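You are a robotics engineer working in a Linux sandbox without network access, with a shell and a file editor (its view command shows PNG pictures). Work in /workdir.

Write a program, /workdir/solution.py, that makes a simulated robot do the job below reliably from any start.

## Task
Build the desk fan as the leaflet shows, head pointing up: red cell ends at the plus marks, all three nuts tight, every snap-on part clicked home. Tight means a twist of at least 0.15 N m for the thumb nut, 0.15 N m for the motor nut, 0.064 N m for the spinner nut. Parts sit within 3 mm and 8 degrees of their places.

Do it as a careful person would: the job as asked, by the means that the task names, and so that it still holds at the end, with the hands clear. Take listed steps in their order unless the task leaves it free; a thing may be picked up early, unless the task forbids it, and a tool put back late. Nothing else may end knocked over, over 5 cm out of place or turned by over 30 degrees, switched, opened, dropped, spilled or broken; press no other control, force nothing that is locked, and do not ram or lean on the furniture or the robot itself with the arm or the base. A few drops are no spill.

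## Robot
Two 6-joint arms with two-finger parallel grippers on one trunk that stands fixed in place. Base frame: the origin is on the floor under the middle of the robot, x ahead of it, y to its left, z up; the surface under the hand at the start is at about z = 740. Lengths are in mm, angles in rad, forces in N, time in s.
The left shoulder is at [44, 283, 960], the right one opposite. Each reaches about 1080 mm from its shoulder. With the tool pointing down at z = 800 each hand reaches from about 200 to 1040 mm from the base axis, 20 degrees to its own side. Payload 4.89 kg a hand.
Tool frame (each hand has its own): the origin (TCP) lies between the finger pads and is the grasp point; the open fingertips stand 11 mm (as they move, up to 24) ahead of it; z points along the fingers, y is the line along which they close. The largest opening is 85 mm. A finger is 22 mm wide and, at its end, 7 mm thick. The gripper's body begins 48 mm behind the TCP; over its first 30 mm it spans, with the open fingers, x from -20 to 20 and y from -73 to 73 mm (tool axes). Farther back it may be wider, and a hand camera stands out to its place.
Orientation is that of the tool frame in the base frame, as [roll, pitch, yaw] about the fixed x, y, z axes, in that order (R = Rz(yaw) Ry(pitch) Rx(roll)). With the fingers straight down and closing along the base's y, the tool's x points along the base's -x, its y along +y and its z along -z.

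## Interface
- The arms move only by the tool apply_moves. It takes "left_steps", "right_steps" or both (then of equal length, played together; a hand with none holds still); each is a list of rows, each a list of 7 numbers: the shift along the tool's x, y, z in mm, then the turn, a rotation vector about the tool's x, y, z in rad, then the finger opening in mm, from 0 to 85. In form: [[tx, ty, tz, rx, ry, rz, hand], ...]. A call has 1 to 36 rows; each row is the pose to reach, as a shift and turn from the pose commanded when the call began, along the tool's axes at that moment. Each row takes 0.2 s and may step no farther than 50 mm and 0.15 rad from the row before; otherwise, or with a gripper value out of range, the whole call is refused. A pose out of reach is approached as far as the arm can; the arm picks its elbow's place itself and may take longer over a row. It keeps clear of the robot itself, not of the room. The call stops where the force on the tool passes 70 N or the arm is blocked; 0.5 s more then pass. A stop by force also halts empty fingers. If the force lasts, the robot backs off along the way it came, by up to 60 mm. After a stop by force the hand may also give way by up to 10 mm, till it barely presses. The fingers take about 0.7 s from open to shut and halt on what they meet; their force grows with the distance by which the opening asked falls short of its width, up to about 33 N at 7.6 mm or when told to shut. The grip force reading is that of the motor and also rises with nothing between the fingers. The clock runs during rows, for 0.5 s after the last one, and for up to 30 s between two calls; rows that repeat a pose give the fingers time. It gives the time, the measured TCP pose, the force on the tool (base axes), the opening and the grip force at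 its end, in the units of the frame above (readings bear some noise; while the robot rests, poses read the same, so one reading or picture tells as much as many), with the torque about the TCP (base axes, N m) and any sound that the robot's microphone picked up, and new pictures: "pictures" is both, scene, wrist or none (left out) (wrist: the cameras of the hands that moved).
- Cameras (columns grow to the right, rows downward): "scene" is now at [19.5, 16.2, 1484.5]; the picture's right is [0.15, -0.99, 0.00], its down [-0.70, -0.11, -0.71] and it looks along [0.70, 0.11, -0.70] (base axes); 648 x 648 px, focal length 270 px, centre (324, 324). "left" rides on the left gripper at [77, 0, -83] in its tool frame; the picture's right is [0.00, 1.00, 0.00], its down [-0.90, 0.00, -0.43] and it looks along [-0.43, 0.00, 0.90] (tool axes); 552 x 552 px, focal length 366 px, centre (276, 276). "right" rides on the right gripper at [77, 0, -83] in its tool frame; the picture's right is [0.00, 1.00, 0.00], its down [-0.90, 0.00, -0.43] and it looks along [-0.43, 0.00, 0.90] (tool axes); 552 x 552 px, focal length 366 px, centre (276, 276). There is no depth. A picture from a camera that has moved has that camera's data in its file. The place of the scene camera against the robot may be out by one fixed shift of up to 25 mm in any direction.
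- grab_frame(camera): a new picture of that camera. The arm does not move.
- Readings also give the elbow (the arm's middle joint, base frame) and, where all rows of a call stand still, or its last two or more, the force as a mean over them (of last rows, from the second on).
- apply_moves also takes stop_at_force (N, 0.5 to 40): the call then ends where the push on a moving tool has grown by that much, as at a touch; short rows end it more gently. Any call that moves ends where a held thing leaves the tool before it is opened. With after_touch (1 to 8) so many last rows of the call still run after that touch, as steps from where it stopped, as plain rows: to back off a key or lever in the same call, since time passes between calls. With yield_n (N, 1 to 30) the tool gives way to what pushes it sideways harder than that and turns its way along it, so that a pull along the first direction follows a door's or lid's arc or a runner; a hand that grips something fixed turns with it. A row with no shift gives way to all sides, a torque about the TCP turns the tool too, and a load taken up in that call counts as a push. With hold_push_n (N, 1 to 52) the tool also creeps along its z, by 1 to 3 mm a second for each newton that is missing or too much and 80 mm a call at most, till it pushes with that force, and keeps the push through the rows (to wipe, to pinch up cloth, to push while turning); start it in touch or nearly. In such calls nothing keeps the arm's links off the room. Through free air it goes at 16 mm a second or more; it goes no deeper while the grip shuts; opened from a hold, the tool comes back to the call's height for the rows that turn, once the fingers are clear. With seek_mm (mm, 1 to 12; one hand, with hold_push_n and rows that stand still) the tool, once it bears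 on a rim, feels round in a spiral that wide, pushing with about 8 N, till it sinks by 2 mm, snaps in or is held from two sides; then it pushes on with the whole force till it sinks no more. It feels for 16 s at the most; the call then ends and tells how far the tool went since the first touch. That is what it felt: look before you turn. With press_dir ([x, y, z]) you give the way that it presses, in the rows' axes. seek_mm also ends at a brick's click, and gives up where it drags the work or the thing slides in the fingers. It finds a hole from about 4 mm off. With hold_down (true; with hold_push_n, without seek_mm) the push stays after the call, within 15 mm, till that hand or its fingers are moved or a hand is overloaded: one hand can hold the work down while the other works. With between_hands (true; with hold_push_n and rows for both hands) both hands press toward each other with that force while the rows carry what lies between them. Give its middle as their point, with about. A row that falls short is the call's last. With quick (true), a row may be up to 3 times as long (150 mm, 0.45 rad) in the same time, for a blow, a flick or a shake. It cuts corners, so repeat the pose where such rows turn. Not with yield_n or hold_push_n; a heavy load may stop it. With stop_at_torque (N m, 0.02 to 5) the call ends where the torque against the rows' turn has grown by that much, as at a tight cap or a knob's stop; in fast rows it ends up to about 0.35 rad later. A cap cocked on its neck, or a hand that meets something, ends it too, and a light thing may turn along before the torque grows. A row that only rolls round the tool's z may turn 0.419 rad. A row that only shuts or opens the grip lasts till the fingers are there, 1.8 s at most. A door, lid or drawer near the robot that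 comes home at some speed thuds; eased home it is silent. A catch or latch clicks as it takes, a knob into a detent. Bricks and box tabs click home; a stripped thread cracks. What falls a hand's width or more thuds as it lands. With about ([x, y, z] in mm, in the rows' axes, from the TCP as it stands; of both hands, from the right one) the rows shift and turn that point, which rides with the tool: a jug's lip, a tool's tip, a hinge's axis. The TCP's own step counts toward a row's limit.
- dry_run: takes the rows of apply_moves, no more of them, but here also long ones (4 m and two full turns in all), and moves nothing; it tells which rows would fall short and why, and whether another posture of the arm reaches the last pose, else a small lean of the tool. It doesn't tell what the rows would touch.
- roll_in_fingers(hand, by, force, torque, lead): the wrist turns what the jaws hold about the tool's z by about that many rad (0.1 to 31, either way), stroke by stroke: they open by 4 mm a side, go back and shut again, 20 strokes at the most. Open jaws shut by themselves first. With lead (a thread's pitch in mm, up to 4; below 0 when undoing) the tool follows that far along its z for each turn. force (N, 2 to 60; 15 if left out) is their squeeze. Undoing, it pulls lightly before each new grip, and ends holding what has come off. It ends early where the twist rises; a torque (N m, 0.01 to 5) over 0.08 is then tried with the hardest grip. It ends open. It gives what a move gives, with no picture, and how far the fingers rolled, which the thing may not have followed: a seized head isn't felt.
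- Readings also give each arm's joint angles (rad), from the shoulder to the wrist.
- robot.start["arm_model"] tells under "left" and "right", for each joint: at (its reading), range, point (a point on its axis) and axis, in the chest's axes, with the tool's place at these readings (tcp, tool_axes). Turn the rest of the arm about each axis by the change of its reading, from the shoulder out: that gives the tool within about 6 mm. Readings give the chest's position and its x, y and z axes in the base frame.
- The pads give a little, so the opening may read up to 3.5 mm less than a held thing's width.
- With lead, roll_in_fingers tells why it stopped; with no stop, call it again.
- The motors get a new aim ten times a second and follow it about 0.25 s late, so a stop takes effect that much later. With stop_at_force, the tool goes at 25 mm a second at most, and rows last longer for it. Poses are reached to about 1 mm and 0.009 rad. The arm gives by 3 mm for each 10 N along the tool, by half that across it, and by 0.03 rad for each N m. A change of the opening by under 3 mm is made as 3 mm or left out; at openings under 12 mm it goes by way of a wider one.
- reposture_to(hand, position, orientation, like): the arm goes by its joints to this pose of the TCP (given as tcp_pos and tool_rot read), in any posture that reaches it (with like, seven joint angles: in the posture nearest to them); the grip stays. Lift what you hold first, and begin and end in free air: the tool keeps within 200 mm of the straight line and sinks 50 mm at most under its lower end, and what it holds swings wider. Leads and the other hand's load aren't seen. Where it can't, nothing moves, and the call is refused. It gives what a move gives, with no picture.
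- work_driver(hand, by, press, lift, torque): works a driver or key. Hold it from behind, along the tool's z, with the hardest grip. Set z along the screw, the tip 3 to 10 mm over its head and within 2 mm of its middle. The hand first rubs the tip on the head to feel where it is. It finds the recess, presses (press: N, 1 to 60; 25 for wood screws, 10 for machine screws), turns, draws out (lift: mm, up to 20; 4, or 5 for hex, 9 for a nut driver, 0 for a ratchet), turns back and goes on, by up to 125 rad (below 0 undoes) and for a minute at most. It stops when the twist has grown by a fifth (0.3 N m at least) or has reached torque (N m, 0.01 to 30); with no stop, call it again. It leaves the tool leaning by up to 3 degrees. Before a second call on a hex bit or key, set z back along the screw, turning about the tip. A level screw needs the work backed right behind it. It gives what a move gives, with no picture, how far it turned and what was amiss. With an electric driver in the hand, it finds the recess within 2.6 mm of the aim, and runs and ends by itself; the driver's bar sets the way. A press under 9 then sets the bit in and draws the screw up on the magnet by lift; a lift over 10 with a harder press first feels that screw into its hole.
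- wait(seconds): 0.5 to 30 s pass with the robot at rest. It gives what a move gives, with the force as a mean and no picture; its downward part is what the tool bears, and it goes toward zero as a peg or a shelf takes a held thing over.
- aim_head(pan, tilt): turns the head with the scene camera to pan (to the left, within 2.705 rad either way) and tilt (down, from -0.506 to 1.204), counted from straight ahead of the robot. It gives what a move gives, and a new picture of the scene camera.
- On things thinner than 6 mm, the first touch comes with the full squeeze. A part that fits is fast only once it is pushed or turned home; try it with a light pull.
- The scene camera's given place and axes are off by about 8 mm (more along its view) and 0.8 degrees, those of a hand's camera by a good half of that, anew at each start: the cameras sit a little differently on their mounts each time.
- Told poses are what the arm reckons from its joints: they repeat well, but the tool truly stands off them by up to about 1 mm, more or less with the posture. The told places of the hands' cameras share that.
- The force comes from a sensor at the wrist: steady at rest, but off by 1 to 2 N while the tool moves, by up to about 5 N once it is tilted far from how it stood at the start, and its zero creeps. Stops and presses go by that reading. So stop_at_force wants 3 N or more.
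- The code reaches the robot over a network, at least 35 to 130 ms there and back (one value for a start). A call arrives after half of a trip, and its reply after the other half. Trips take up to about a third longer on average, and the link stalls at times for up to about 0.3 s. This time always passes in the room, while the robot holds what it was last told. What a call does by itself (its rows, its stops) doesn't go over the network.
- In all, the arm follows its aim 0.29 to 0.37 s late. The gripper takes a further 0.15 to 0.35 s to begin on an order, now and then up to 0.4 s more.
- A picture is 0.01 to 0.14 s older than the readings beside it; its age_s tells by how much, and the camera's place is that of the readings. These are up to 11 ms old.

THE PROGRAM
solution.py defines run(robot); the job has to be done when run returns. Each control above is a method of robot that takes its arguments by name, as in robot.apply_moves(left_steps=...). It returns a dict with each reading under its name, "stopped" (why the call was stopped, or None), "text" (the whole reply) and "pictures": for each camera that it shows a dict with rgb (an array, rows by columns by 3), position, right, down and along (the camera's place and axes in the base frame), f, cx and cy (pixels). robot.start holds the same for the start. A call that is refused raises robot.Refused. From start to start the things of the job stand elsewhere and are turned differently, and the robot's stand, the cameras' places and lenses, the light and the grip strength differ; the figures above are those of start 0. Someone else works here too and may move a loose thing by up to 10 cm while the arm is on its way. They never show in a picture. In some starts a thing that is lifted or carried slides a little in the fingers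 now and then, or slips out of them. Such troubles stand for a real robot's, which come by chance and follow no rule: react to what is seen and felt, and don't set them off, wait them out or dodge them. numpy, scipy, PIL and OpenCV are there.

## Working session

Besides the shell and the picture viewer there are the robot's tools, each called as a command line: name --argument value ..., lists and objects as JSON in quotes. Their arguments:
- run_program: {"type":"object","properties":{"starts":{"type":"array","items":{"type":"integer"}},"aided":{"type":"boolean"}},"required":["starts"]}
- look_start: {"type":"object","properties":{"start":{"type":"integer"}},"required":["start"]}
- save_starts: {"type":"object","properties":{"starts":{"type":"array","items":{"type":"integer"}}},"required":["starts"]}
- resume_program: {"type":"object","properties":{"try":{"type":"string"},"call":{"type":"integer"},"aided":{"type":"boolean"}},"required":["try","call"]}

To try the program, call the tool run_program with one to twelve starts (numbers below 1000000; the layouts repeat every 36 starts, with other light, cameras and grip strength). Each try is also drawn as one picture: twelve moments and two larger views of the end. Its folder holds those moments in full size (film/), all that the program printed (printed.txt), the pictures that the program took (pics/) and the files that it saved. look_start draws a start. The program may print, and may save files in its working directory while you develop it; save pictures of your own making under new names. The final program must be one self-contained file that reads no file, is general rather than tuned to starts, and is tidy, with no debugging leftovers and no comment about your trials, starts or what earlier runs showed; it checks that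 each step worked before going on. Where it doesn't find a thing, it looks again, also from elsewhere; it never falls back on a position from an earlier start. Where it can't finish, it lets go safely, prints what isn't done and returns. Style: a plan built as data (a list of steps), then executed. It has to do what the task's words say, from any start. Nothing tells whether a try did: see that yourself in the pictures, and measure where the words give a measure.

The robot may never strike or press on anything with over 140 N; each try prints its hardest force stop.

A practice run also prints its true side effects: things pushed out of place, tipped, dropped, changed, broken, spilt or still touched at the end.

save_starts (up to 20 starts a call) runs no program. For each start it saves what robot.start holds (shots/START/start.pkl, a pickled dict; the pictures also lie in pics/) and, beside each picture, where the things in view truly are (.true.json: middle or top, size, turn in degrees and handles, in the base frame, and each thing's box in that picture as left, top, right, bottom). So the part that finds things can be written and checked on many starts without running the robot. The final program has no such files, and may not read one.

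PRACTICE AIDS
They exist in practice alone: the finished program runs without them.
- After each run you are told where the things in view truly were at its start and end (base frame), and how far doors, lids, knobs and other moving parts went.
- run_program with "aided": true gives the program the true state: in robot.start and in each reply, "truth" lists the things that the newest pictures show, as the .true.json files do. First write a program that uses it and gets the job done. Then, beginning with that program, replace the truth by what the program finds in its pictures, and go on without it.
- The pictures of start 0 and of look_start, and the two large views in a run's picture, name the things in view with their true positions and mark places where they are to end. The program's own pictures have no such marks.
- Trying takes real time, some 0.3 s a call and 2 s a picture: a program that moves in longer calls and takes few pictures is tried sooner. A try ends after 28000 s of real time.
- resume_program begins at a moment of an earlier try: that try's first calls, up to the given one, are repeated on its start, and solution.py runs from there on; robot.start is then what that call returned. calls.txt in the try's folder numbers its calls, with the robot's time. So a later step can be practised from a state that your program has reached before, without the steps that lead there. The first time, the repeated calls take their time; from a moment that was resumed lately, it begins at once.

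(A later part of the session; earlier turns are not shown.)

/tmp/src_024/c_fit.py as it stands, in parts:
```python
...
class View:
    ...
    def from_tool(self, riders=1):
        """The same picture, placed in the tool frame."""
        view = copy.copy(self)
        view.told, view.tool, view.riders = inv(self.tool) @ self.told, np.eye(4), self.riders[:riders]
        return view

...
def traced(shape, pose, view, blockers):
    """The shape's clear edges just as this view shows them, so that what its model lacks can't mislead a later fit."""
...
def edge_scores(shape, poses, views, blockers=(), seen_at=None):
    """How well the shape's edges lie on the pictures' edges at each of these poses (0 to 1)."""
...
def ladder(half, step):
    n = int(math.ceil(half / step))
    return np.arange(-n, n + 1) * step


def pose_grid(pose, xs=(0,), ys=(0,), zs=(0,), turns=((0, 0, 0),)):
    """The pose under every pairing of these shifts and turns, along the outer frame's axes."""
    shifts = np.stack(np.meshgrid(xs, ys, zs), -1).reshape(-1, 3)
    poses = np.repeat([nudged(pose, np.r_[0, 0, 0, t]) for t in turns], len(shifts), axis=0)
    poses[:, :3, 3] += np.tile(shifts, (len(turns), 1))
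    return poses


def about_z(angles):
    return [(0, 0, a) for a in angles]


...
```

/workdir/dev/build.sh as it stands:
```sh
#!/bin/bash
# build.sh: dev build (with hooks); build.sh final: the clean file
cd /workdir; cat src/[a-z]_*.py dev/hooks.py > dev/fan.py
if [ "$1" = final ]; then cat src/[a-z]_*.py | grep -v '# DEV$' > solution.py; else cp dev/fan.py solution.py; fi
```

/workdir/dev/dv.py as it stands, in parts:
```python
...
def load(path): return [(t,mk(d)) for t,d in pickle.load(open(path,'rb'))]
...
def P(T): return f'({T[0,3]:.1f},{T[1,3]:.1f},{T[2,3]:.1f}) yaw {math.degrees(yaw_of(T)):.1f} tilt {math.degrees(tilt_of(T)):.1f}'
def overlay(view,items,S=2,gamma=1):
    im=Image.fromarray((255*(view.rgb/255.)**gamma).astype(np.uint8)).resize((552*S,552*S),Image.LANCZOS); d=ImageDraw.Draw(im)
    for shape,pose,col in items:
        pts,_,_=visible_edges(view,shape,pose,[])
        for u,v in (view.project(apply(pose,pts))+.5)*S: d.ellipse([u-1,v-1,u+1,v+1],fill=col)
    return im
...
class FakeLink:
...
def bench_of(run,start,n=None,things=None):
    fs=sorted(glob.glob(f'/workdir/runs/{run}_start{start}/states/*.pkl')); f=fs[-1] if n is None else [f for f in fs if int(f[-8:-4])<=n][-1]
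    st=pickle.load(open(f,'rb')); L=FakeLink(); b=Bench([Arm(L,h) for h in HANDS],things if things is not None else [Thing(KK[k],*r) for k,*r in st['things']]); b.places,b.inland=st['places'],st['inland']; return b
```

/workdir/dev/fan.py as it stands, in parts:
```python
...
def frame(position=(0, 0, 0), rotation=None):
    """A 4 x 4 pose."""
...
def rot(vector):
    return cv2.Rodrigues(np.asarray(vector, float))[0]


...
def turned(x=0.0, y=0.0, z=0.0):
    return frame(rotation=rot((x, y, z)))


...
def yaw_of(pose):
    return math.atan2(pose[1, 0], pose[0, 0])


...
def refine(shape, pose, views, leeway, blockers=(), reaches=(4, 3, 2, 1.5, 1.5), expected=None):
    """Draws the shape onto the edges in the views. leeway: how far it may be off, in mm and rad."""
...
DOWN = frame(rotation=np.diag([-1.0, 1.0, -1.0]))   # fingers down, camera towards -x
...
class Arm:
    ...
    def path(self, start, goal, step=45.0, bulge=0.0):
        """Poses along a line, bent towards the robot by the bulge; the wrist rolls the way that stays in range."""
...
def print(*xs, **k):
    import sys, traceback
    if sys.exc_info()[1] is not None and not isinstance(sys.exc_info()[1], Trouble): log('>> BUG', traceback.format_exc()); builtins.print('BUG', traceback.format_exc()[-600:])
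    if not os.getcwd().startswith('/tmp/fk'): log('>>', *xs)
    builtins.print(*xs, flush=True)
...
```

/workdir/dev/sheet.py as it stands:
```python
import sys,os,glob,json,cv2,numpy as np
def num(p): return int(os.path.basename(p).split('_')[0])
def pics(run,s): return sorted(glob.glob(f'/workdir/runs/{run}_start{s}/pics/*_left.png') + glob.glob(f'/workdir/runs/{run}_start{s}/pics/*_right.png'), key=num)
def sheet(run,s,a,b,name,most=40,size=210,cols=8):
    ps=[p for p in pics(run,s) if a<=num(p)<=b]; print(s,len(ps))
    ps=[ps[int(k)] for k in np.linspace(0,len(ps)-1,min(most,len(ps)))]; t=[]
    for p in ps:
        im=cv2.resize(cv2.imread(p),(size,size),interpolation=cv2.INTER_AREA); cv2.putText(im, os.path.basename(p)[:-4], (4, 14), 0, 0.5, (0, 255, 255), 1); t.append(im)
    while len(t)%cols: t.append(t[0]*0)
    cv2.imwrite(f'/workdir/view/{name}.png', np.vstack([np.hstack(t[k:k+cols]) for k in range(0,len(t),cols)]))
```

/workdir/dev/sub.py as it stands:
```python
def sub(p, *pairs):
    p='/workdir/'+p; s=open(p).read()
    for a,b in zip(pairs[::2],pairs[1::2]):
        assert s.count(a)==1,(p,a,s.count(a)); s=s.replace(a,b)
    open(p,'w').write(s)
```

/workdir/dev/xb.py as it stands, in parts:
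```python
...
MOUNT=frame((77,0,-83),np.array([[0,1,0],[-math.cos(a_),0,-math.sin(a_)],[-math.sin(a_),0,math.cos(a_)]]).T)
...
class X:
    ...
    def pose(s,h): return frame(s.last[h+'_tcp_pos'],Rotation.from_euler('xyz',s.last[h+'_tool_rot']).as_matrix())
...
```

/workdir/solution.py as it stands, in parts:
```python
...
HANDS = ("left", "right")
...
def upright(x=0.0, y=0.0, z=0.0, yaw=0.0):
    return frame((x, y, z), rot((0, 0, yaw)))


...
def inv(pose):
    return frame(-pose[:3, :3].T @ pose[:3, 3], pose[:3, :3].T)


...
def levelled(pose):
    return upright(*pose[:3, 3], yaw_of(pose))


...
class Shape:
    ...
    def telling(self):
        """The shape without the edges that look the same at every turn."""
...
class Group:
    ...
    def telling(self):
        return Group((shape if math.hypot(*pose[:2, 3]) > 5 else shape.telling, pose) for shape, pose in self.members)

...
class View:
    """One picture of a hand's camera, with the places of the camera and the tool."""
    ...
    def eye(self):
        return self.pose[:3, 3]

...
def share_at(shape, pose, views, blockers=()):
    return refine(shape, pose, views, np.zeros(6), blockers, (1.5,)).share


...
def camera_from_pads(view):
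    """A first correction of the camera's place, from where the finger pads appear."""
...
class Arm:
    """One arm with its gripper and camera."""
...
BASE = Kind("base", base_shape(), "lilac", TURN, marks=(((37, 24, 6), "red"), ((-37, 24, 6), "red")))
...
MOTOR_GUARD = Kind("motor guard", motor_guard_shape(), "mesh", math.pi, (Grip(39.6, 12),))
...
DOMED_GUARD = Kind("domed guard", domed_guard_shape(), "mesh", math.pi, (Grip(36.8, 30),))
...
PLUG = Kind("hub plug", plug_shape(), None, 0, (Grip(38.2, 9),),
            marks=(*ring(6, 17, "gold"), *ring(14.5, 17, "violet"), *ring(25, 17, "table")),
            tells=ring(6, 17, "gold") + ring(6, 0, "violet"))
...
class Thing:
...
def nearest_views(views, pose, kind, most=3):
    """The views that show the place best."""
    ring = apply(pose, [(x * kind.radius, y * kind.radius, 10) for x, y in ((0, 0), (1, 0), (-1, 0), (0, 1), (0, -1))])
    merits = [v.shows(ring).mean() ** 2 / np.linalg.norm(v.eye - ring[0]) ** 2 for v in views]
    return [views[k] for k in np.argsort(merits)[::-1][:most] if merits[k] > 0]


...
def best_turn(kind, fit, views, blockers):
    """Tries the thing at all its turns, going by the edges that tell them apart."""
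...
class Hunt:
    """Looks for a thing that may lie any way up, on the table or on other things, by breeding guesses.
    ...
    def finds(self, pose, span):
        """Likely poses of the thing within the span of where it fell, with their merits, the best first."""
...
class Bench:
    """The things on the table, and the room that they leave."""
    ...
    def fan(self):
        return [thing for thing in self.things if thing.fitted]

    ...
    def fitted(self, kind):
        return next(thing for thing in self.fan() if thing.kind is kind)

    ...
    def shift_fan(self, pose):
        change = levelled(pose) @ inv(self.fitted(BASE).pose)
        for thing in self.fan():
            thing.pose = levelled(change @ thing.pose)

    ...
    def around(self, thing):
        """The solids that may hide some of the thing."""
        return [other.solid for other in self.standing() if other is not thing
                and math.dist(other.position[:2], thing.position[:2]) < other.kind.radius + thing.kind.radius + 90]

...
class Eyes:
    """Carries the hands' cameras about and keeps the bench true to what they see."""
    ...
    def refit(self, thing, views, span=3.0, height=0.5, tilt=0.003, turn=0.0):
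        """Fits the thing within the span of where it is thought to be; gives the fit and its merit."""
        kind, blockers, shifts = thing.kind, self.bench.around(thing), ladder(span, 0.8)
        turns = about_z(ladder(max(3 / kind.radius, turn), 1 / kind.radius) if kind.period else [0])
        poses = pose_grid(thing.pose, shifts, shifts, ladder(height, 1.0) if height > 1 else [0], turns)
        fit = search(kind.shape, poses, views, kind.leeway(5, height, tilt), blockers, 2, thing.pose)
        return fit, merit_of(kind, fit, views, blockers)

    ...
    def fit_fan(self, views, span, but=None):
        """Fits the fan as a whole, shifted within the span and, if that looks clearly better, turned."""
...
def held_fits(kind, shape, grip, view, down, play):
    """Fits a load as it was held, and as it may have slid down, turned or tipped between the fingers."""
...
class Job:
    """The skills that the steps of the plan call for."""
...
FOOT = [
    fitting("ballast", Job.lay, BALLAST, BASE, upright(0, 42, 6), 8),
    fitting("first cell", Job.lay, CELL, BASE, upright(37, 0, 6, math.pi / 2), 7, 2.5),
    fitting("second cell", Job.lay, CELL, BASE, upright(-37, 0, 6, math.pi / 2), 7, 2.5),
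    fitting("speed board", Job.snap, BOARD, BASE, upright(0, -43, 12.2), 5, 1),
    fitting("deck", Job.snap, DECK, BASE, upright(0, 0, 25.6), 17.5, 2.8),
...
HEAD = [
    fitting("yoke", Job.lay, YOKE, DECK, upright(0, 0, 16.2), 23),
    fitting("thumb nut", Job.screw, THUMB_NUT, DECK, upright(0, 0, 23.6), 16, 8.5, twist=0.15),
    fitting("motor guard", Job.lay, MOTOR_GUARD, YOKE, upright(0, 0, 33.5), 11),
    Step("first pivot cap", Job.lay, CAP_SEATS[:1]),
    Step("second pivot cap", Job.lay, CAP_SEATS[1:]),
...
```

View /workdir/view/s34.png

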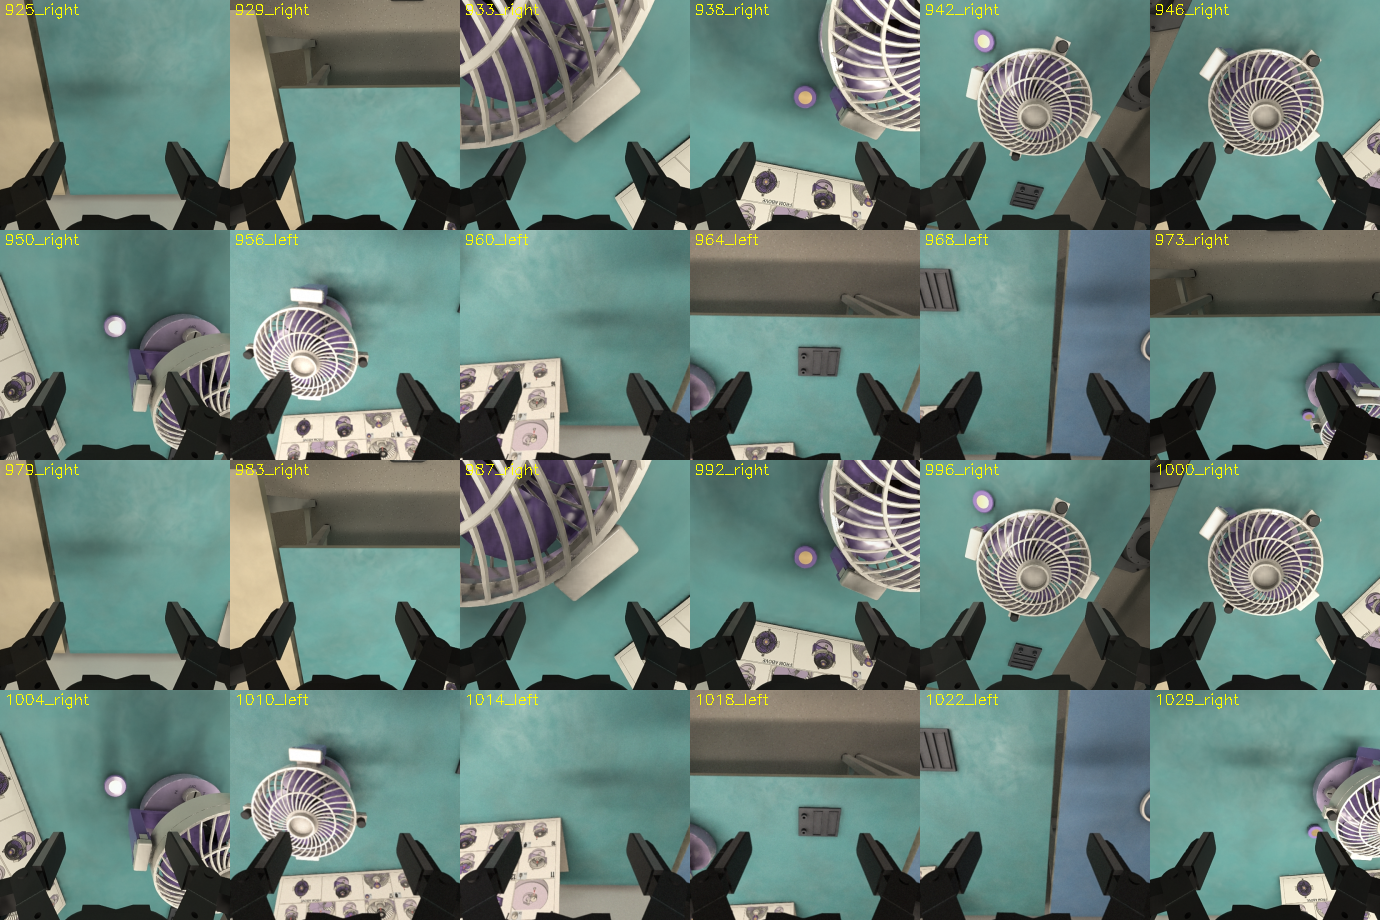

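```bash
cd /workdir; python3 - <<'EOF'
import sys; sys.path.insert(0,'dev')
from sheet import *
sheet('024',209,848,990,'s209',30,250,6)
EOF
```

```text
209 43
```

View /workdir/view/s209.png

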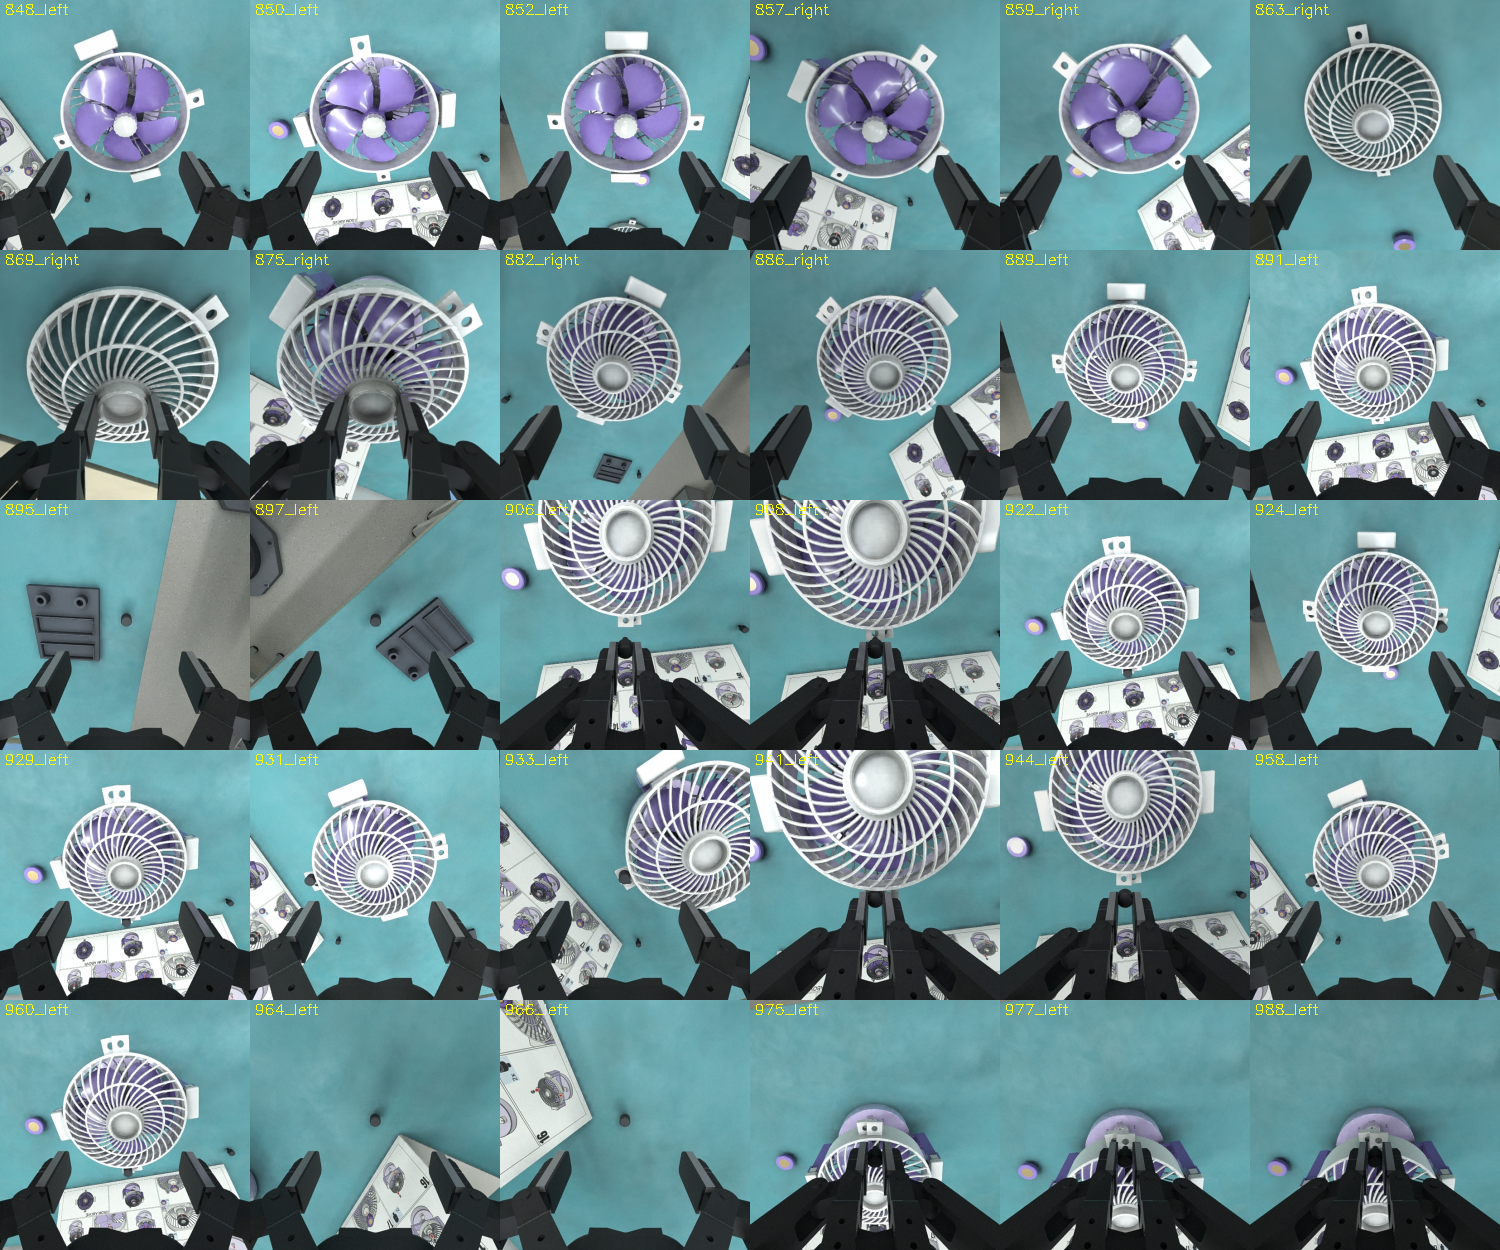

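```bash
cd /workdir; grep -n "def merit_of" -A32 src/f_find.py; grep -n "def colour_share\|def colours\|def hues\|\"gold\"" -A0 src/*.py | head; grep -n "^COLOURS\|def looks\|def is_colour" -A22 src/c_fit.py src/f_find.py | head -60
```

```text
105:def merit_of(kind, fit, views, blockers):
106-    match = colour_match(kind, fit.pose, views, blockers) if tilt_of(fit.pose) < 0.6 else 0.8
107-    return fit.share * min(1, fit.count / 25) * (0.25 + 0.75 * match)
108-
109-
110-def best_turn(kind, fit, views, blockers):
111-    """Tries the thing at all its turns, going by the edges that tell them apart."""
112-    pixel = min(np.linalg.norm(view.eye - fit.pose[:3, 3]) / view.f for view in views)
113-    yaws, near = kind.turns(1.2 * pixel), ladder(0.7, 0.7)
114-    poses = pose_grid(fit.pose, near, near, turns=about_z(yaws))
115-    scores = edge_scores(kind.shape.telling, poses, views, blockers, fit.pose).reshape(len(yaws), -1).max(1)
116-    peaks = np.flatnonzero(scores == ndimage.maximum_filter1d(scores, 9, mode="wrap"))
117-    starts = [*yaws[peaks[np.argsort(-scores[peaks])[:3]]], 0, kind.period / 2]
118-    fits = [refine(kind.shape, fit.pose @ turned(z=yaw), views, kind.leeway(5, 0.5, 0.003), blockers, (3, 2, 1.5, 1.5))
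119-            for yaw in starts]
120-    return max(fits, key=lambda f: merit_of(kind, f, views, blockers)
121-               * (0.5 + share_at(kind.shape.telling, f.pose, views, blockers)))
122-
123-
124-def belly_down(pose):
125-    """A cell's pose, rolled about its length till its z is as steep as can be."""
126-    return pose @ frame((0, 0, 9)) @ turned(x=math.atan2(-pose[2, 1], pose[2, 2])) @ frame((0, 0, -9))
127-
128-
129-def sloping_cell(fit, views, blockers):
130-    """A cell may lie with one end on its holder."""
131-    slopes, near = [fit.pose[:3, 1] * a for a in ladder(0.24, 0.04)], ladder(3, 1)
132-    other = search(CELL.shape, pose_grid(fit.pose, near, near, ladder(4, 1), slopes), views, CELL.leeway(5, 4, 0.15),
133-                   blockers, 2)
134-    other.pose = belly_down(other.pose)
135-    return other if other.share > fit.share + 0.1 else fit
136-
137-
src/c_fit.py:81:    def colours(self):
--
src/e_kinds.py:110:                 tells=ring(7, 16.1, "dark") + ring(7, 0, "gold"))
--
src/e_kinds.py:114:MOTOR = Kind("motor", motor_shape(), "bright", math.pi, (Grip(6, 36),), tells=ring(5, 32, "gold"),
--
src/e_kinds.py:124:            marks=(*ring(6, 17, "gold"), *ring(14.5, 17, "violet"), *ring(25, 17, "table")),
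src/e_kinds.py:125:            tells=ring(6, 17, "gold") + ring(6, 0, "violet"))
--
src/f_hunt.py:6:VIVID = {"gold", "red", "blue"}
```

```bash
cd /workdir; sed -n 80,104p src/f_find.py; sed -n 137,152p src/f_find.py; sed -n 78,100p src/c_fit.py; grep -n "def telling" -A14 src/a_geom.py; grep -n "def domed_guard_shape" -A22 src/b_shapes.py; grep -n "def share_at" -A8 src/c_fit.py
```

```text
def nearest_views(views, pose, kind, most=3):
    """The views that show the place best."""
    ring = apply(pose, [(x * kind.radius, y * kind.radius, 10) for x, y in ((0, 0), (1, 0), (-1, 0), (0, 1), (0, -1))])
    merits = [v.shows(ring).mean() ** 2 / np.linalg.norm(v.eye - ring[0]) ** 2 for v in views]
    return [views[k] for k in np.argsort(merits)[::-1][:most] if merits[k] > 0]


def mark_match(marks, pose, views, blockers):
    """How well these coloured points agree with the views (0 to 1)."""
    points, shares = apply(pose, [point for point, _ in marks]), []
    for view in views:
        pixels = np.rint(view.project(points) / 2).astype(int)
        shares += [view.colours[colour][y, x] / 255
                   for (x, y), (_, colour), seen in zip(pixels, marks, view.shows(points, blockers)) if seen]
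    return np.mean(shares) if shares else 0.5


def colour_match(kind, pose, views, blockers):
    """How well the colours on the thing and of its marks agree with the views (0 to 1)."""
    return math.prod(floor + (1 - floor) * mark_match(group, pose, views, blockers)
                     for floor, group in zip((0.0, 0.4), kind.probes[::2]))



def settle(kind, pose, views, blockers, span):
    """Fits a thing that lies on the table within the span of this pose, at any turn; gives the fit and its merit."""
    pixel = min(np.linalg.norm(view.eye - pose[:3, 3]) / view.f for view in views)
    pose, leeway = upright(*pose[:2, 3], TABLE_Z, yaw_of(pose)), kind.leeway(5, 0.5, 0.003)
    wobble = ladder(8 / kind.radius, 2 * pixel / kind.radius) if kind.period else [0]
    shifts = ladder(span, 1.6 * pixel)
    fits = [search(kind.shape, pose_grid(pose @ turned(z=flip), shifts, shifts, [rest], about_z(wobble)), views,
                   leeway, blockers, 2) for rest, flip in product(kind.rests, FLATS[:1 + (kind is TRAY)])]
    fit = max(fits, key=lambda f: f.share - 0.1 * (f.pose[2, 3] > TABLE_Z + 2.5))
    if kind.period and fit.share > 0.2:
        fit = best_turn(kind, fit, views, blockers)
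    if kind is CELL and len(views) > 1:
        fit = sloping_cell(fit, views, blockers)
    return fit, merit_of(kind, fit, views, blockers)

        return self.cached("edges", make)

    @property
    def colours(self):
        """How much every other pixel is of each colour (0 to 255), judged against the table's own."""
        def make():
            log = np.log(cv2.GaussianBlur(self.rgb, (0, 0), 0.9)[::2, ::2].astype(np.float32) + 8)
            u, v, light = log[..., 0] - log[..., 1], log[..., 2] - log[..., 1], log[..., 1]
            teal = (u + v < -0.25) & (u < -0.2) & (np.abs(v) < 0.2)
            table = [np.median(c[teal]) for c in (u, v, light)] if teal.mean() > 0.03 else (-0.39, -0.02, 4.9)
            u, v, light = u - table[0], v - table[1], light - table[2]
            plain, tinted = ramp(np.abs(v), 0.14, 0.08), ramp(u, 0.14, 0.28)
            violet, bright = tinted * ramp(v, 0.06, 0.12), tinted * plain * ramp(light, -0.4, -0.15)
            maps = dict(table=ramp(u, 0.22, 0.12) * ramp(np.abs(v), 0.2, 0.12), violet=violet, bright=bright,
                        lilac=np.minimum(violet + 0.7 * bright * ramp(light, 0.25, 0.4), 1),
                        dark=tinted * plain * ramp(light, -0.15, -0.4), mesh=ramp(u, 0.03, 0.18) * plain,
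                        green=ramp(u, 0.4, 0.25) * ramp(v, -0.12, -0.24), red=ramp(u, 0.55, 0.8),
                        gold=tinted * ramp(v, -0.1, -0.25), blue=ramp(u, 0.25, 0.1) * ramp(v, 0.15, 0.35),
                        dim=ramp(light, 0.0, -0.3))
            maps["laden"] = np.minimum(maps["dark"] + maps["green"] + maps["red"], 1)
            return {name: (255 * share).astype(np.uint8) for name, share in maps.items()}
        return self.cached("colours", make)

149:    def telling(self):
150-        """The shape without the edges that look the same at every turn."""
151-        shape = copy.copy(self)
152-        if np.allclose(self.laid, np.eye(4)):
153-            keep = (np.abs((self.points * self.tangents)[:, :2].sum(1)) > 1e-6) | (np.abs(self.tangents[:, 2]) > 0.5)
154-            shape.points, shape.tangents = self.points[keep], self.tangents[keep]
155-            shape.outlines = self.outlines[self.outlines[:, :2].any(1)]
156-        return shape
157-
158-    @cached_property
159-    def cloud(self):
160-        """Points all over the solids' faces and the edges."""
161-        step, points = max(4.5, np.abs(self.boxes).max(initial=0) / 25), [self.points]
162-
163-        def along(a, b):
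--
280:    def telling(self):
281-        return Group((shape if math.hypot(*pose[:2, 3]) > 5 else shape.telling, pose) for shape, pose in self.members)
282-
283-    def edges(self, eye):
284-        parts = [(pose, *shape.edges(apply(inv(pose), eye))) for shape, pose in self.members]
285-        return (np.vstack([apply(pose, points) for pose, points, _ in parts]),
286-                np.vstack([tangents @ pose[:3, :3].T for pose, _, tangents in parts]))
287-
288-    def hides(self, points, eye, grow):
289-        hidden = np.zeros(len(points), bool)
290-        for shape, pose in self.members:
291-            hidden[~hidden] = shape.hides(apply(inv(pose), points[~hidden]), apply(inv(pose), eye), grow)
292-        return hidden
146:def domed_guard_shape():
147-    s = Shape().tube(72, 75.1, 4.1, 15.7).tube(69.5, 71.7, 0, 4.1).tube(15.4, 18.4, 29, 37.3).tube(0, 22, 26, 29.1)
148-    s.circle(75.1, 15.7, n=90).circle(75.1, 4.1, n=90).circle(22, 29.1, n=32)
149-    s.circle(18.43, 37.3, n=32).circle(15.4, 37.3, n=32).circle(15.4, 29.3, n=32)
150-    for r0, r1, z0, z1 in ((22, 45, 24, 28), (45, 60, 19, 24), (60, 70, 14, 18)):
151-        s.tube(r0, r1, z0, z1)
152-    for g in SIDES:
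153-        lug(s, g, 4.1, 7.9)
154-    return s
155-
156-
157-def pin_shape():
158-    s = Shape().tube(0, 6.5, 11.5, 21.6).tube(0, 2.75, 0, 11.5)
159-    return s.circle(6.47, 21.6, n=24).circle(6.47, 11.5, n=24).outline(6.47, 11.5, 21.6).outline(2.75, 1, 11)
160-
161-
162-def plug_shape():
163-    s = Shape().tube(0, 19.1, 8.5, 15.2).tube(0, 17.6, 8.5, 16.8).tube(0, 15, 0, 8.5)
164-    s.circle(11.1, 16.8, n=32).circle(17.6, 16.8).circle(19.1, 15.2).circle(19.1, 8.55)
165-    return s.outline(19.1, 8.5, 15.2, n=3).circle(14.9, 0.5)
166-
167-
168-def tray_shape():
198:def share_at(shape, pose, views, blockers=()):
199-    return refine(shape, pose, views, np.zeros(6), blockers, (1.5,)).share
200-
201-
202-def traced(shape, pose, view, blockers):
203-    """The shape's clear edges just as this view shows them, so that what its model lacks can't mislead a later fit."""
204-    points, tangents, normals = visible_edges(view, shape, pose, blockers)
205-    offset, weights = edge_offsets(view, view.project(apply(pose, points)), normals, 2.5)
206-    seen = apply(inv(view.pose) @ pose, points)
```

```bash
cd /workdir; dev/build.sh >/dev/null; cp /tmp/final_024.py solution.py; cat > dev/rp.py <<'EOF'
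import sys,os,json,glob; sys.path.insert(0,'/workdir/dev')
from dv import *
from xb import MOUNT
from sheet import pics, num
class Run:
    def __init__(s,run,start):
        s.files={num(p):p for p in pics(run,start) if num(p)}; s.corr={}
        for n in (1,2): s.corr[s.hand(n)]=np.eye(4); s.corr[s.hand(n)]=camera_from_pads(s[n])[0]
    def hand(s,n): return 'left' if 'left' in os.path.basename(s.files[n]) else 'right'
    def __getitem__(s,n):
        b=s.files[n][:-4]; j=json.load(open(b+'.json')); j['rgb']=cv2.imread(b+'.png')[...,::-1].copy(); c=s.corr[s.hand(n)]
        v=View(j,np.eye(4),85,c); return View(j,v.told@inv(MOUNT),85,c)
    def between(s,a,b): return [n for n in sorted(s.files) if a<=n<=b]
def fan_bench(x,y,yaw,upto=99):
    T={BASE:upright(x,y,740,math.radians(yaw))}; things=[Thing(BASE,T[BASE],True)]
    for st in (FOOT+HEAD)[:upto]:
        if st.skill is not Job.press_home:
            seat=st.arguments[0]; T[seat.kind]=T[seat.parent]@seat.pose; things.append(Thing(seat.kind,T[seat.kind],True))
    b=Bench([Arm(FakeLink(),h) for h in HANDS],things); st=bench_of('022',125); b.places,b.inland=st.places,st.inland
    return b,Eyes(b)
EOF
cat > dev/t209.py <<'EOF'
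from rp import *
R=Run('024',209); b,e=fan_bench(728,176,-90,16)
V=[R[861],R[863]]
for y in (-20,-11,-2):
    g=Thing(DOMED_GUARD,upright(729,-271,740,math.radians(y))); f,m=e.refit(g,V,3,1.0,0.003)
    print(y,P(f.pose),'share %.2f merit %.2f tell %.2f'%(f.share,m,share_at(DOMED_GUARD.shape.telling,f.pose,V,[])), '->',P(best_turn(DOMED_GUARD,f,V,[]).pose))
V=[R[882],R[884],R[886]]
fit=e.fit_fan(V,4); b.shift_fan(fit.pose); print('fan',P(fit.pose),fit.share)
for y in (-108,-99,-90,-81):
    g=Thing(DOMED_GUARD,b.fitted(MOTOR_GUARD).pose@upright(0,0,54.5,math.radians(y+90)),True); b.things.append(g); f,m=e.refit(g,V,2.5,3.0,0.05,0.03); bl=b.around(g)
    print(y,P(f.pose),'share %.2f merit %.2f tell %.2f'%(f.share,m,share_at(DOMED_GUARD.shape.telling,f.pose,V,bl)), '->',P(best_turn(DOMED_GUARD,f,V,bl).pose)); b.things.remove(g)
EOF
cat > dev/t34.py <<'EOF'
from rp import *
R=Run('024',34); b,e=fan_bench(725,73,-4,20)
print(R.between(850,955))
fit=e.fit_fan([R[942],R[944],R[946]],4); b.shift_fan(fit.pose); print('fan',P(fit.pose),fit.share)
V=[R[n] for n in (936,938,940) if n in R.files]
g=Thing(PLUG,upright(810,-20,740),askew=True); b.things.append(g)
m,p=Hunt(PLUG,V,b.fan(),b.places).finds(g.pose,120)[0]; print(m,P(p), 'from base',math.dist(p[:2,3],fit.pose[:2,3])); g.pose=levelled(p); g.pose[2,3]=740; g.askew=False
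for ns in ([933],[936],[938],[940],[948],[950],[948,950],[936,938,940]):
    V=[R[n] for n in ns if n in R.files]
    if V:
        f,m=e.refit(g,V,3,1.0,0.003); print(ns,len(nearest_views(V,g.pose,PLUG)),P(f.pose),'share %.2f count %d merit %.2f'%(f.share,f.count,m))
EOF
cd dev; python3 t209.py 2>&1 | tail -9 & python3 t34.py 2>&1 | tail -12; wait
```

```text
-20 (730.1,-270.2,739.9) yaw -19.2 tilt 0.0 share 0.72 merit 0.67 tell 0.23 -> (730.1,-270.2,739.9) yaw -10.7 tilt 0.1
-11 (730.1,-270.2,739.9) yaw -10.7 tilt 0.0 share 0.84 merit 0.77 tell 0.88 -> (730.1,-270.2,739.9) yaw -10.7 tilt 0.1
-2 (730.1,-270.2,740.0) yaw -2.6 tilt 0.0 share 0.71 merit 0.64 tell 0.20 -> (730.1,-270.2,739.9) yaw 169.3 tilt 0.1
fan (721.8,174.8,740.2) yaw -90.6 tilt 0.0 0.3587436054967601
-108 (721.3,174.2,869.5) yaw -107.3 tilt 0.1 share 0.64 merit 0.54 tell 0.09 -> (721.3,174.2,869.5) yaw -95.4 tilt 0.1
-99 (721.3,174.2,869.5) yaw -99.5 tilt 0.1 share 0.71 merit 0.64 tell 0.38 -> (721.3,174.2,869.5) yaw -95.4 tilt 0.1
-90 (721.3,174.2,869.5) yaw -90.5 tilt 0.1 share 0.71 merit 0.60 tell 0.39 -> (721.3,174.2,869.5) yaw 84.6 tilt 0.1
-81 (721.3,174.2,869.5) yaw -82.6 tilt 0.1 share 0.66 merit 0.56 tell 0.16 -> (721.3,174.2,869.5) yaw 84.6 tilt 0.1
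[850, 852, 854, 880, 882, 884, 888, 890, 892, 894, 896, 900, 902, 904, 906, 908, 910, 912, 914, 916, 919, 921, 923, 925, 927, 929, 931, 933, 935, 938, 940, 942, 944, 946, 948, 950, 954]
fan (726.7,72.9,739.8) yaw -4.1 tilt 0.0 0.6579989424836591
0.6354206748669969 (841.5,20.9,741.6) yaw 28.1 tilt 0.8 from base 126.11029981614753
[933] 1 (838.3,17.7,740.0) yaw 28.1 tilt 0.0 share 0.00 count 0 merit 0.00
[938] 1 (842.0,21.3,739.7) yaw 28.1 tilt 0.0 share 0.75 count 157 merit 0.75
[940] 1 (841.2,21.7,739.5) yaw 28.1 tilt 0.0 share 0.67 count 157 merit 0.32
[948] 1 (838.3,17.7,740.0) yaw 28.1 tilt 0.0 share 0.00 count 0 merit 0.00
[950] 1 (841.7,21.8,739.5) yaw 28.1 tilt 0.0 share 0.70 count 157 merit 0.39
[948, 950] 2 (841.7,21.8,739.5) yaw 28.1 tilt 0.0 share 0.70 count 157 merit 0.39
[936, 938, 940] 2 (841.5,21.2,741.1) yaw 28.1 tilt 0.0 share 0.68 count 314 merit 0.51
```

```bash
cd /workdir/dev; cat > t209b.py <<'EOF'
from rp import *
R=Run('024',209)
def held(n):
    v=R[n]; b=R.files[n][:-4]; j=json.load(open(b+'.json')); j['rgb']=v.rgb; return View(j,v.tool,36.8,R.corr[R.hand(n)])
ims=[]
v=held(869); world=upright(730.1,-270.2,739.9,math.radians(-10.7)); grip=inv(v.tool)@world
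print('tool yaw at grip',math.degrees(yaw_of(v.tool@DOWN)))
for n in (869,873,875):
    v=held(n); p=v.tool@grip; S=DOMED_GUARD.shape
    f=refine(S,p,[v],[1,1,1,.02,.02,0],(),(3,2,1.5,1.5))
    ys=np.arange(-14,14.1,1); sc=[share_at(S.telling,f.pose@turned(z=math.radians(y)),[v]) for y in ys]
    print(n,P(f.pose),'%.2f'%f.share,'best extra turn',ys[np.argmax(sc)],np.round(sc,1))
    ims.append(overlay(v,[(S.telling,f.pose,'red')],1))
row(ims,'t209b.png')
EOF
python3 t209b.py; ls ../runs/022_start120/views | sed 's/^[0-9]*_//' | sort | uniq -c | grep "at_\|fan" | tr '\n' ' '; grep -n "def keep_views" -A14 hooks.py
```

```text
tool yaw at grip -55.52207572256897
869 (730.0,-270.8,739.9) yaw -10.7 tilt 0.1 0.87 best extra turn 0.0 [0.1 0.  0.1 0.  0.  0.  0.1 0.1 0.1 0.1 0.3 0.2 0.2 0.3 1.  0.4 0.3 0.1 0.3 0.1 0.2 0.1 0.1 0.1 0.1 0.  0.  0.1 0.1]
873 (720.3,174.4,896.5) yaw 90.2 tilt 0.7 0.61 best extra turn -5.0 [0.1 0.1 0.1 0.1 0.1 0.2 0.2 0.2 0.2 1.  0.5 0.1 0.1 0.2 0.2 0.1 0.1 0.2 0.1 0.  0.  0.1 0.1 0.1 0.  0.  0.1 0.1 0.1]
875 (721.1,174.8,882.4) yaw 90.2 tilt 0.7 0.62 best extra turn -5.0 [0.  0.1 0.1 0.1 0.1 0.2 0.2 0.2 0.2 0.9 0.4 0.2 0.1 0.2 0.2 0.1 0.2 0.1 0.1 0.1 0.1 0.1 0.1 0.1 0.1 0.1 0.  0.1 0.1]
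      2 at_ballast.pkl       2 at_cell.pkl       1 at_deck.pkl       1 at_domed_guard.pkl       1 at_hub_plug.pkl       1 at_motor.pkl       1 at_motor_guard.pkl       2 at_motor_nut.pkl       4 at_pivot_cap.pkl       2 at_push_pin.pkl       1 at_rotor.pkl       1 at_speed_board.pkl       1 at_speed_knob.pkl       1 at_spinner_nut.pkl       1 at_thumb_nut.pkl       1 at_yoke.pkl      31 fan.pkl 38:def keep_views(tag, views, arm=None):
39-    os.makedirs('views', exist_ok=True)
40-    pickle.dump([(tag, dict(jpg=cv2.imencode('.png', v.rgb)[1], f=v.f, centre=v.centre, told=v.told, tool=v.tool, opening=v.opening, correction=v.correction,
41-                            grip=v.riders[1][1] if len(v.riders) > 1 else None)) for v in views] + [('things', DEVS['things'](), DEVS.get('truth'), arm and (arm.pose, arm.grip))], open(f'views/{DEVS["n"]:04d}_{tag.replace(" ","_")}.pkl', 'wb'))
42-class Logged:
43-    def __init__(s, robot): s._r = robot; s.start = robot.start; s.Refused = robot.Refused; DEVS['robot'] = s
44-    def __getattr__(s, name):
45-        f = getattr(s._r, name)
46-        def g(**kw):
47-            r = f(**kw); DEVS['n'] += 1; DEVS['t'] = r.get('t', DEVS['t'])
48-            ex = [l for l in r['text'].split('\n') if l and not l.startswith(('t:', 'left_', 'right_', 'chest', 'head pan')) and 'by as much as was asked' not in l and 'joints allow' not in l] if name != 'grab_frame' else []
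49-            if ex: log(f'  [{DEVS["n"]}] !', ' | '.join(ex)[:300], flush=True)
50-            if r.get('truth'): DEVS['truth'] = r['truth']
51-            return r
52-        return g
```

```bash
cd /workdir; python3 - <<'EOF'
import sys; sys.path.insert(0,'/workdir/dev')
from sub import sub
sub('src/f_find.py',
"""def belly_down(pose):""",
"""def lined_up(shape, fit, views, blockers=()):
    \"\"\"The fit, or one turned a little about its z if the edges that tell turns apart clearly speak for that.\"\"\"
    yaws = ladder(0.35, 0.007)
    scores = edge_scores(shape.telling, pose_grid(fit.pose, turns=about_z(yaws)), views, blockers, fit.pose)
    other = refine(shape, fit.pose @ turned(z=yaws[scores.argmax()]), views, [0.5, 0.5, 0.5, 0.003, 0.003, 0.01],
                   blockers, (2, 1.5, 1.5))
    before, after = (share_at(shape.telling, f.pose, views, blockers) for f in (fit, other))
    return other if after > max(before + 0.25, 0.55) else fit


def belly_down(pose):""")
EOF
dev/build.sh >/dev/null; cp /tmp/final_024.py solution.py; cd dev; grep -n "def edge_scores" -A3 ../src/c_fit.py; grep -n "def traced" -A16 ../src/c_fit.py | tail -9; cat > t_line.py <<'EOF'
from rp import *
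R=Run('024',209); S=DOMED_GUARD.shape
def held(n):
    v=R[n]; b=R.files[n][:-4]; j=json.load(open(b+'.json')); j['rgb']=v.rgb; return View(j,v.tool,36.8,R.corr[R.hand(n)])
v=held(869); grip=inv(v.tool)@upright(730.1,-270.2,739.9,math.radians(-10.7)); vt=v.from_tool()
f=refine(S,grip,[vt],[0.6,0.3,0.4,0.005,0.005,0.02],(),(3,2,1.5,1.5)); grip=f.pose; tr=traced(S,grip,vt,()); print('trace',len(tr.points),len(tr.telling.points))
for n in (873,875):
    v=held(n); fit,slid=held_fits(DOMED_GUARD,tr,grip,v.from_tool(),-v.tool[2,:3],6)
    for tag,f in (('fit',fit),('slid',slid)):
        g=lined_up(tr,f,[v.from_tool()]); print(n,tag,'%.2f'%f.share,P(v.tool@f.pose),'->','%.2f'%g.share,P(v.tool@g.pose))
b,e=fan_bench(722,175,-90.6,16); V=[R[882],R[884],R[886]]
g=Thing(DOMED_GUARD,b.fitted(MOTOR_GUARD).pose@upright(0,0,54.5),True); b.things.append(g); f,m=e.refit(g,V,2.5,3.0,0.05,0.1); bl=b.around(g)
h=lined_up(S,f,V,bl); print('check',P(f.pose),share_at(S.telling,f.pose,V,bl),'->',P(h.pose),share_at(S.telling,h.pose,V,bl))
EOF
python3 t_line.py; cd ..; grep -h "check domed guard\|check motor guard" runs/022_*/log.txt runs/018_*/log.txt | awk '{print $3, $6}' | sort | awk '{a[$1]=a[$1]" "$2} END{for(k in a) print k, a[k]}'
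```

```text
220:def edge_scores(shape, poses, views, blockers=(), seen_at=None):
221-    """How well the shape's edges lie on the pictures' edges at each of these poses (0 to 1)."""
222-    total, count = np.zeros(len(poses)), 0
223-    for view in views:
210-
211-def edge_clarity(view, maps, to_camera, points, tangents):
212-    """For each pose in the camera's frame, how clear the maps' edges are along these points (0 to 1)."""
213-    turn = to_camera[:, :3, :3].transpose(0, 2, 1)
214-    q, t = points @ turn + to_camera[:, None, :3, 3], tangents @ turn
215-    along = t[..., :2] - q[..., :2] / q[..., 2:] * t[..., 2:]
216-    direction = np.rint(np.arctan2(along[..., 0], -along[..., 1]) * (8 / math.pi)).astype(int) % 8
217-    return maps[(direction, *view.cells(q))].mean(1) / 255
218-
trace 204 204
873 fit 0.63 (720.3,174.4,896.4) yaw 90.0 tilt 0.6 -> 0.63 (720.3,174.4,896.4) yaw 90.0 tilt 0.6
873 slid 0.79 (720.3,174.4,896.4) yaw 85.1 tilt 0.6 -> 0.79 (720.3,174.4,896.4) yaw 85.1 tilt 0.6
875 fit 0.64 (721.2,174.8,882.4) yaw 89.8 tilt 0.6 -> 0.64 (721.2,174.8,882.4) yaw 89.8 tilt 0.6
875 slid 0.79 (721.2,174.8,882.3) yaw 85.1 tilt 0.6 -> 0.79 (721.2,174.8,882.3) yaw 85.1 tilt 0.6
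check (721.3,174.2,869.4) yaw -95.3 tilt 0.1 0.9032258064516129 -> (721.3,174.2,869.4) yaw -95.3 tilt 0.1 0.9032258064516129
motor  y-0.0 y-0.0 y-0.0 y-0.0 y-0.0 y-0.1 y-0.1 y-0.1 y-0.1 y-0.2 y-0.2 y-0.2 y-0.2 y-0.2 y0.0 y0.0 y0.0 y0.1 y0.1 y0.1 y0.2 y0.2 y0.2 y0.2
domed  y-0.1 y-0.1 y-0.2 y-0.2 y-0.2 y-0.3 y-0.3 y-0.3 y-0.3 y-0.3 y-0.4 y-0.4 y-0.5 y-0.7 y0.1 y0.1 y0.1 y0.1 y0.1 y0.2 y0.2 y0.2 y0.3 y0.5
```

```bash
cd /workdir; python3 - <<'EOF'
import sys; sys.path.insert(0,'dev')
from sheet import *
sheet('024',205,225,390,'s205',32,200,8)
EOF
```

```text
205 65
```

```bash
cd /workdir/dev; grep -n "def play" -A5 ../src/d_arm.py; cat > t_line.py <<'EOF'
from rp import *
R=Run('024',209); S=DOMED_GUARD.shape
def held(n,corr):
    v=R[n]; b=R.files[n][:-4]; j=json.load(open(b+'.json')); j['rgb']=v.rgb; return View(j,v.tool,36.8,R.corr[R.hand(n)]@corr)
rng=np.random.default_rng(0)
for k in range(4):
    corr=frame(rng.normal(0,.4,3),rot(rng.normal(0,.002,3)))
    v=held(869,corr); grip=inv(v.tool)@upright(730.1,-270.2,739.9,math.radians(-10.7)); vt=v.from_tool()
    f=refine(S,grip,[vt],[0.6,0.3,0.4,0.005,0.005,0.02],(),(3,2,1.5,1.5)); grip=f.pose; tr=traced(S,grip,vt,()) if k else S
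    v=held(875,corr); fit,slid=held_fits(DOMED_GUARD,tr,grip,v.from_tool(),-v.tool[2,:3],10)
    for tag,f in (('fit',fit),('slid',slid)):
        g=lined_up(S,f,[v.from_tool()]); print(k,tag,'%.2f'%f.share,P(v.tool@f.pose),'->','%.2f'%g.share,P(v.tool@g.pose))
EOF
python3 t_line.py
```

```text
74:    def play(self):
75-        """How far the load could slide before it leaves the fingers."""
76-        points, tip = apply(self.grip, self.load.kind.shape.cloud), tip_of(self.width)
77-        return tip - points[(np.abs(points[:, :2]) < (11, self.width / 2 + 1)).all(1), 2].min(initial=tip)
78-
79-    @property
0 fit 0.60 (721.3,174.8,882.1) yaw 89.8 tilt 0.6 -> 0.60 (721.3,174.8,882.1) yaw 89.8 tilt 0.6
0 slid 0.75 (721.3,174.8,882.1) yaw 85.1 tilt 0.6 -> 0.75 (721.3,174.8,882.1) yaw 85.1 tilt 0.6
1 fit 0.64 (721.2,175.3,883.0) yaw 89.7 tilt 0.7 -> 0.64 (721.2,175.3,883.0) yaw 89.7 tilt 0.7
1 slid 0.80 (721.2,175.3,883.0) yaw 85.1 tilt 0.7 -> 0.80 (721.2,175.3,883.0) yaw 85.1 tilt 0.7
2 fit 0.60 (721.5,174.7,882.0) yaw 89.7 tilt 0.9 -> 0.60 (721.5,174.7,882.0) yaw 89.7 tilt 0.9
2 slid 0.78 (721.5,174.8,882.0) yaw 85.3 tilt 0.8 -> 0.78 (721.5,174.8,882.0) yaw 85.3 tilt 0.8
3 fit 0.64 (721.2,174.8,882.4) yaw 89.7 tilt 0.5 -> 0.64 (721.2,174.8,882.4) yaw 89.7 tilt 0.5
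3 slid 0.80 (721.2,174.8,882.4) yaw 85.0 tilt 0.5 -> 0.80 (721.2,174.8,882.4) yaw 85.0 tilt 0.5
```

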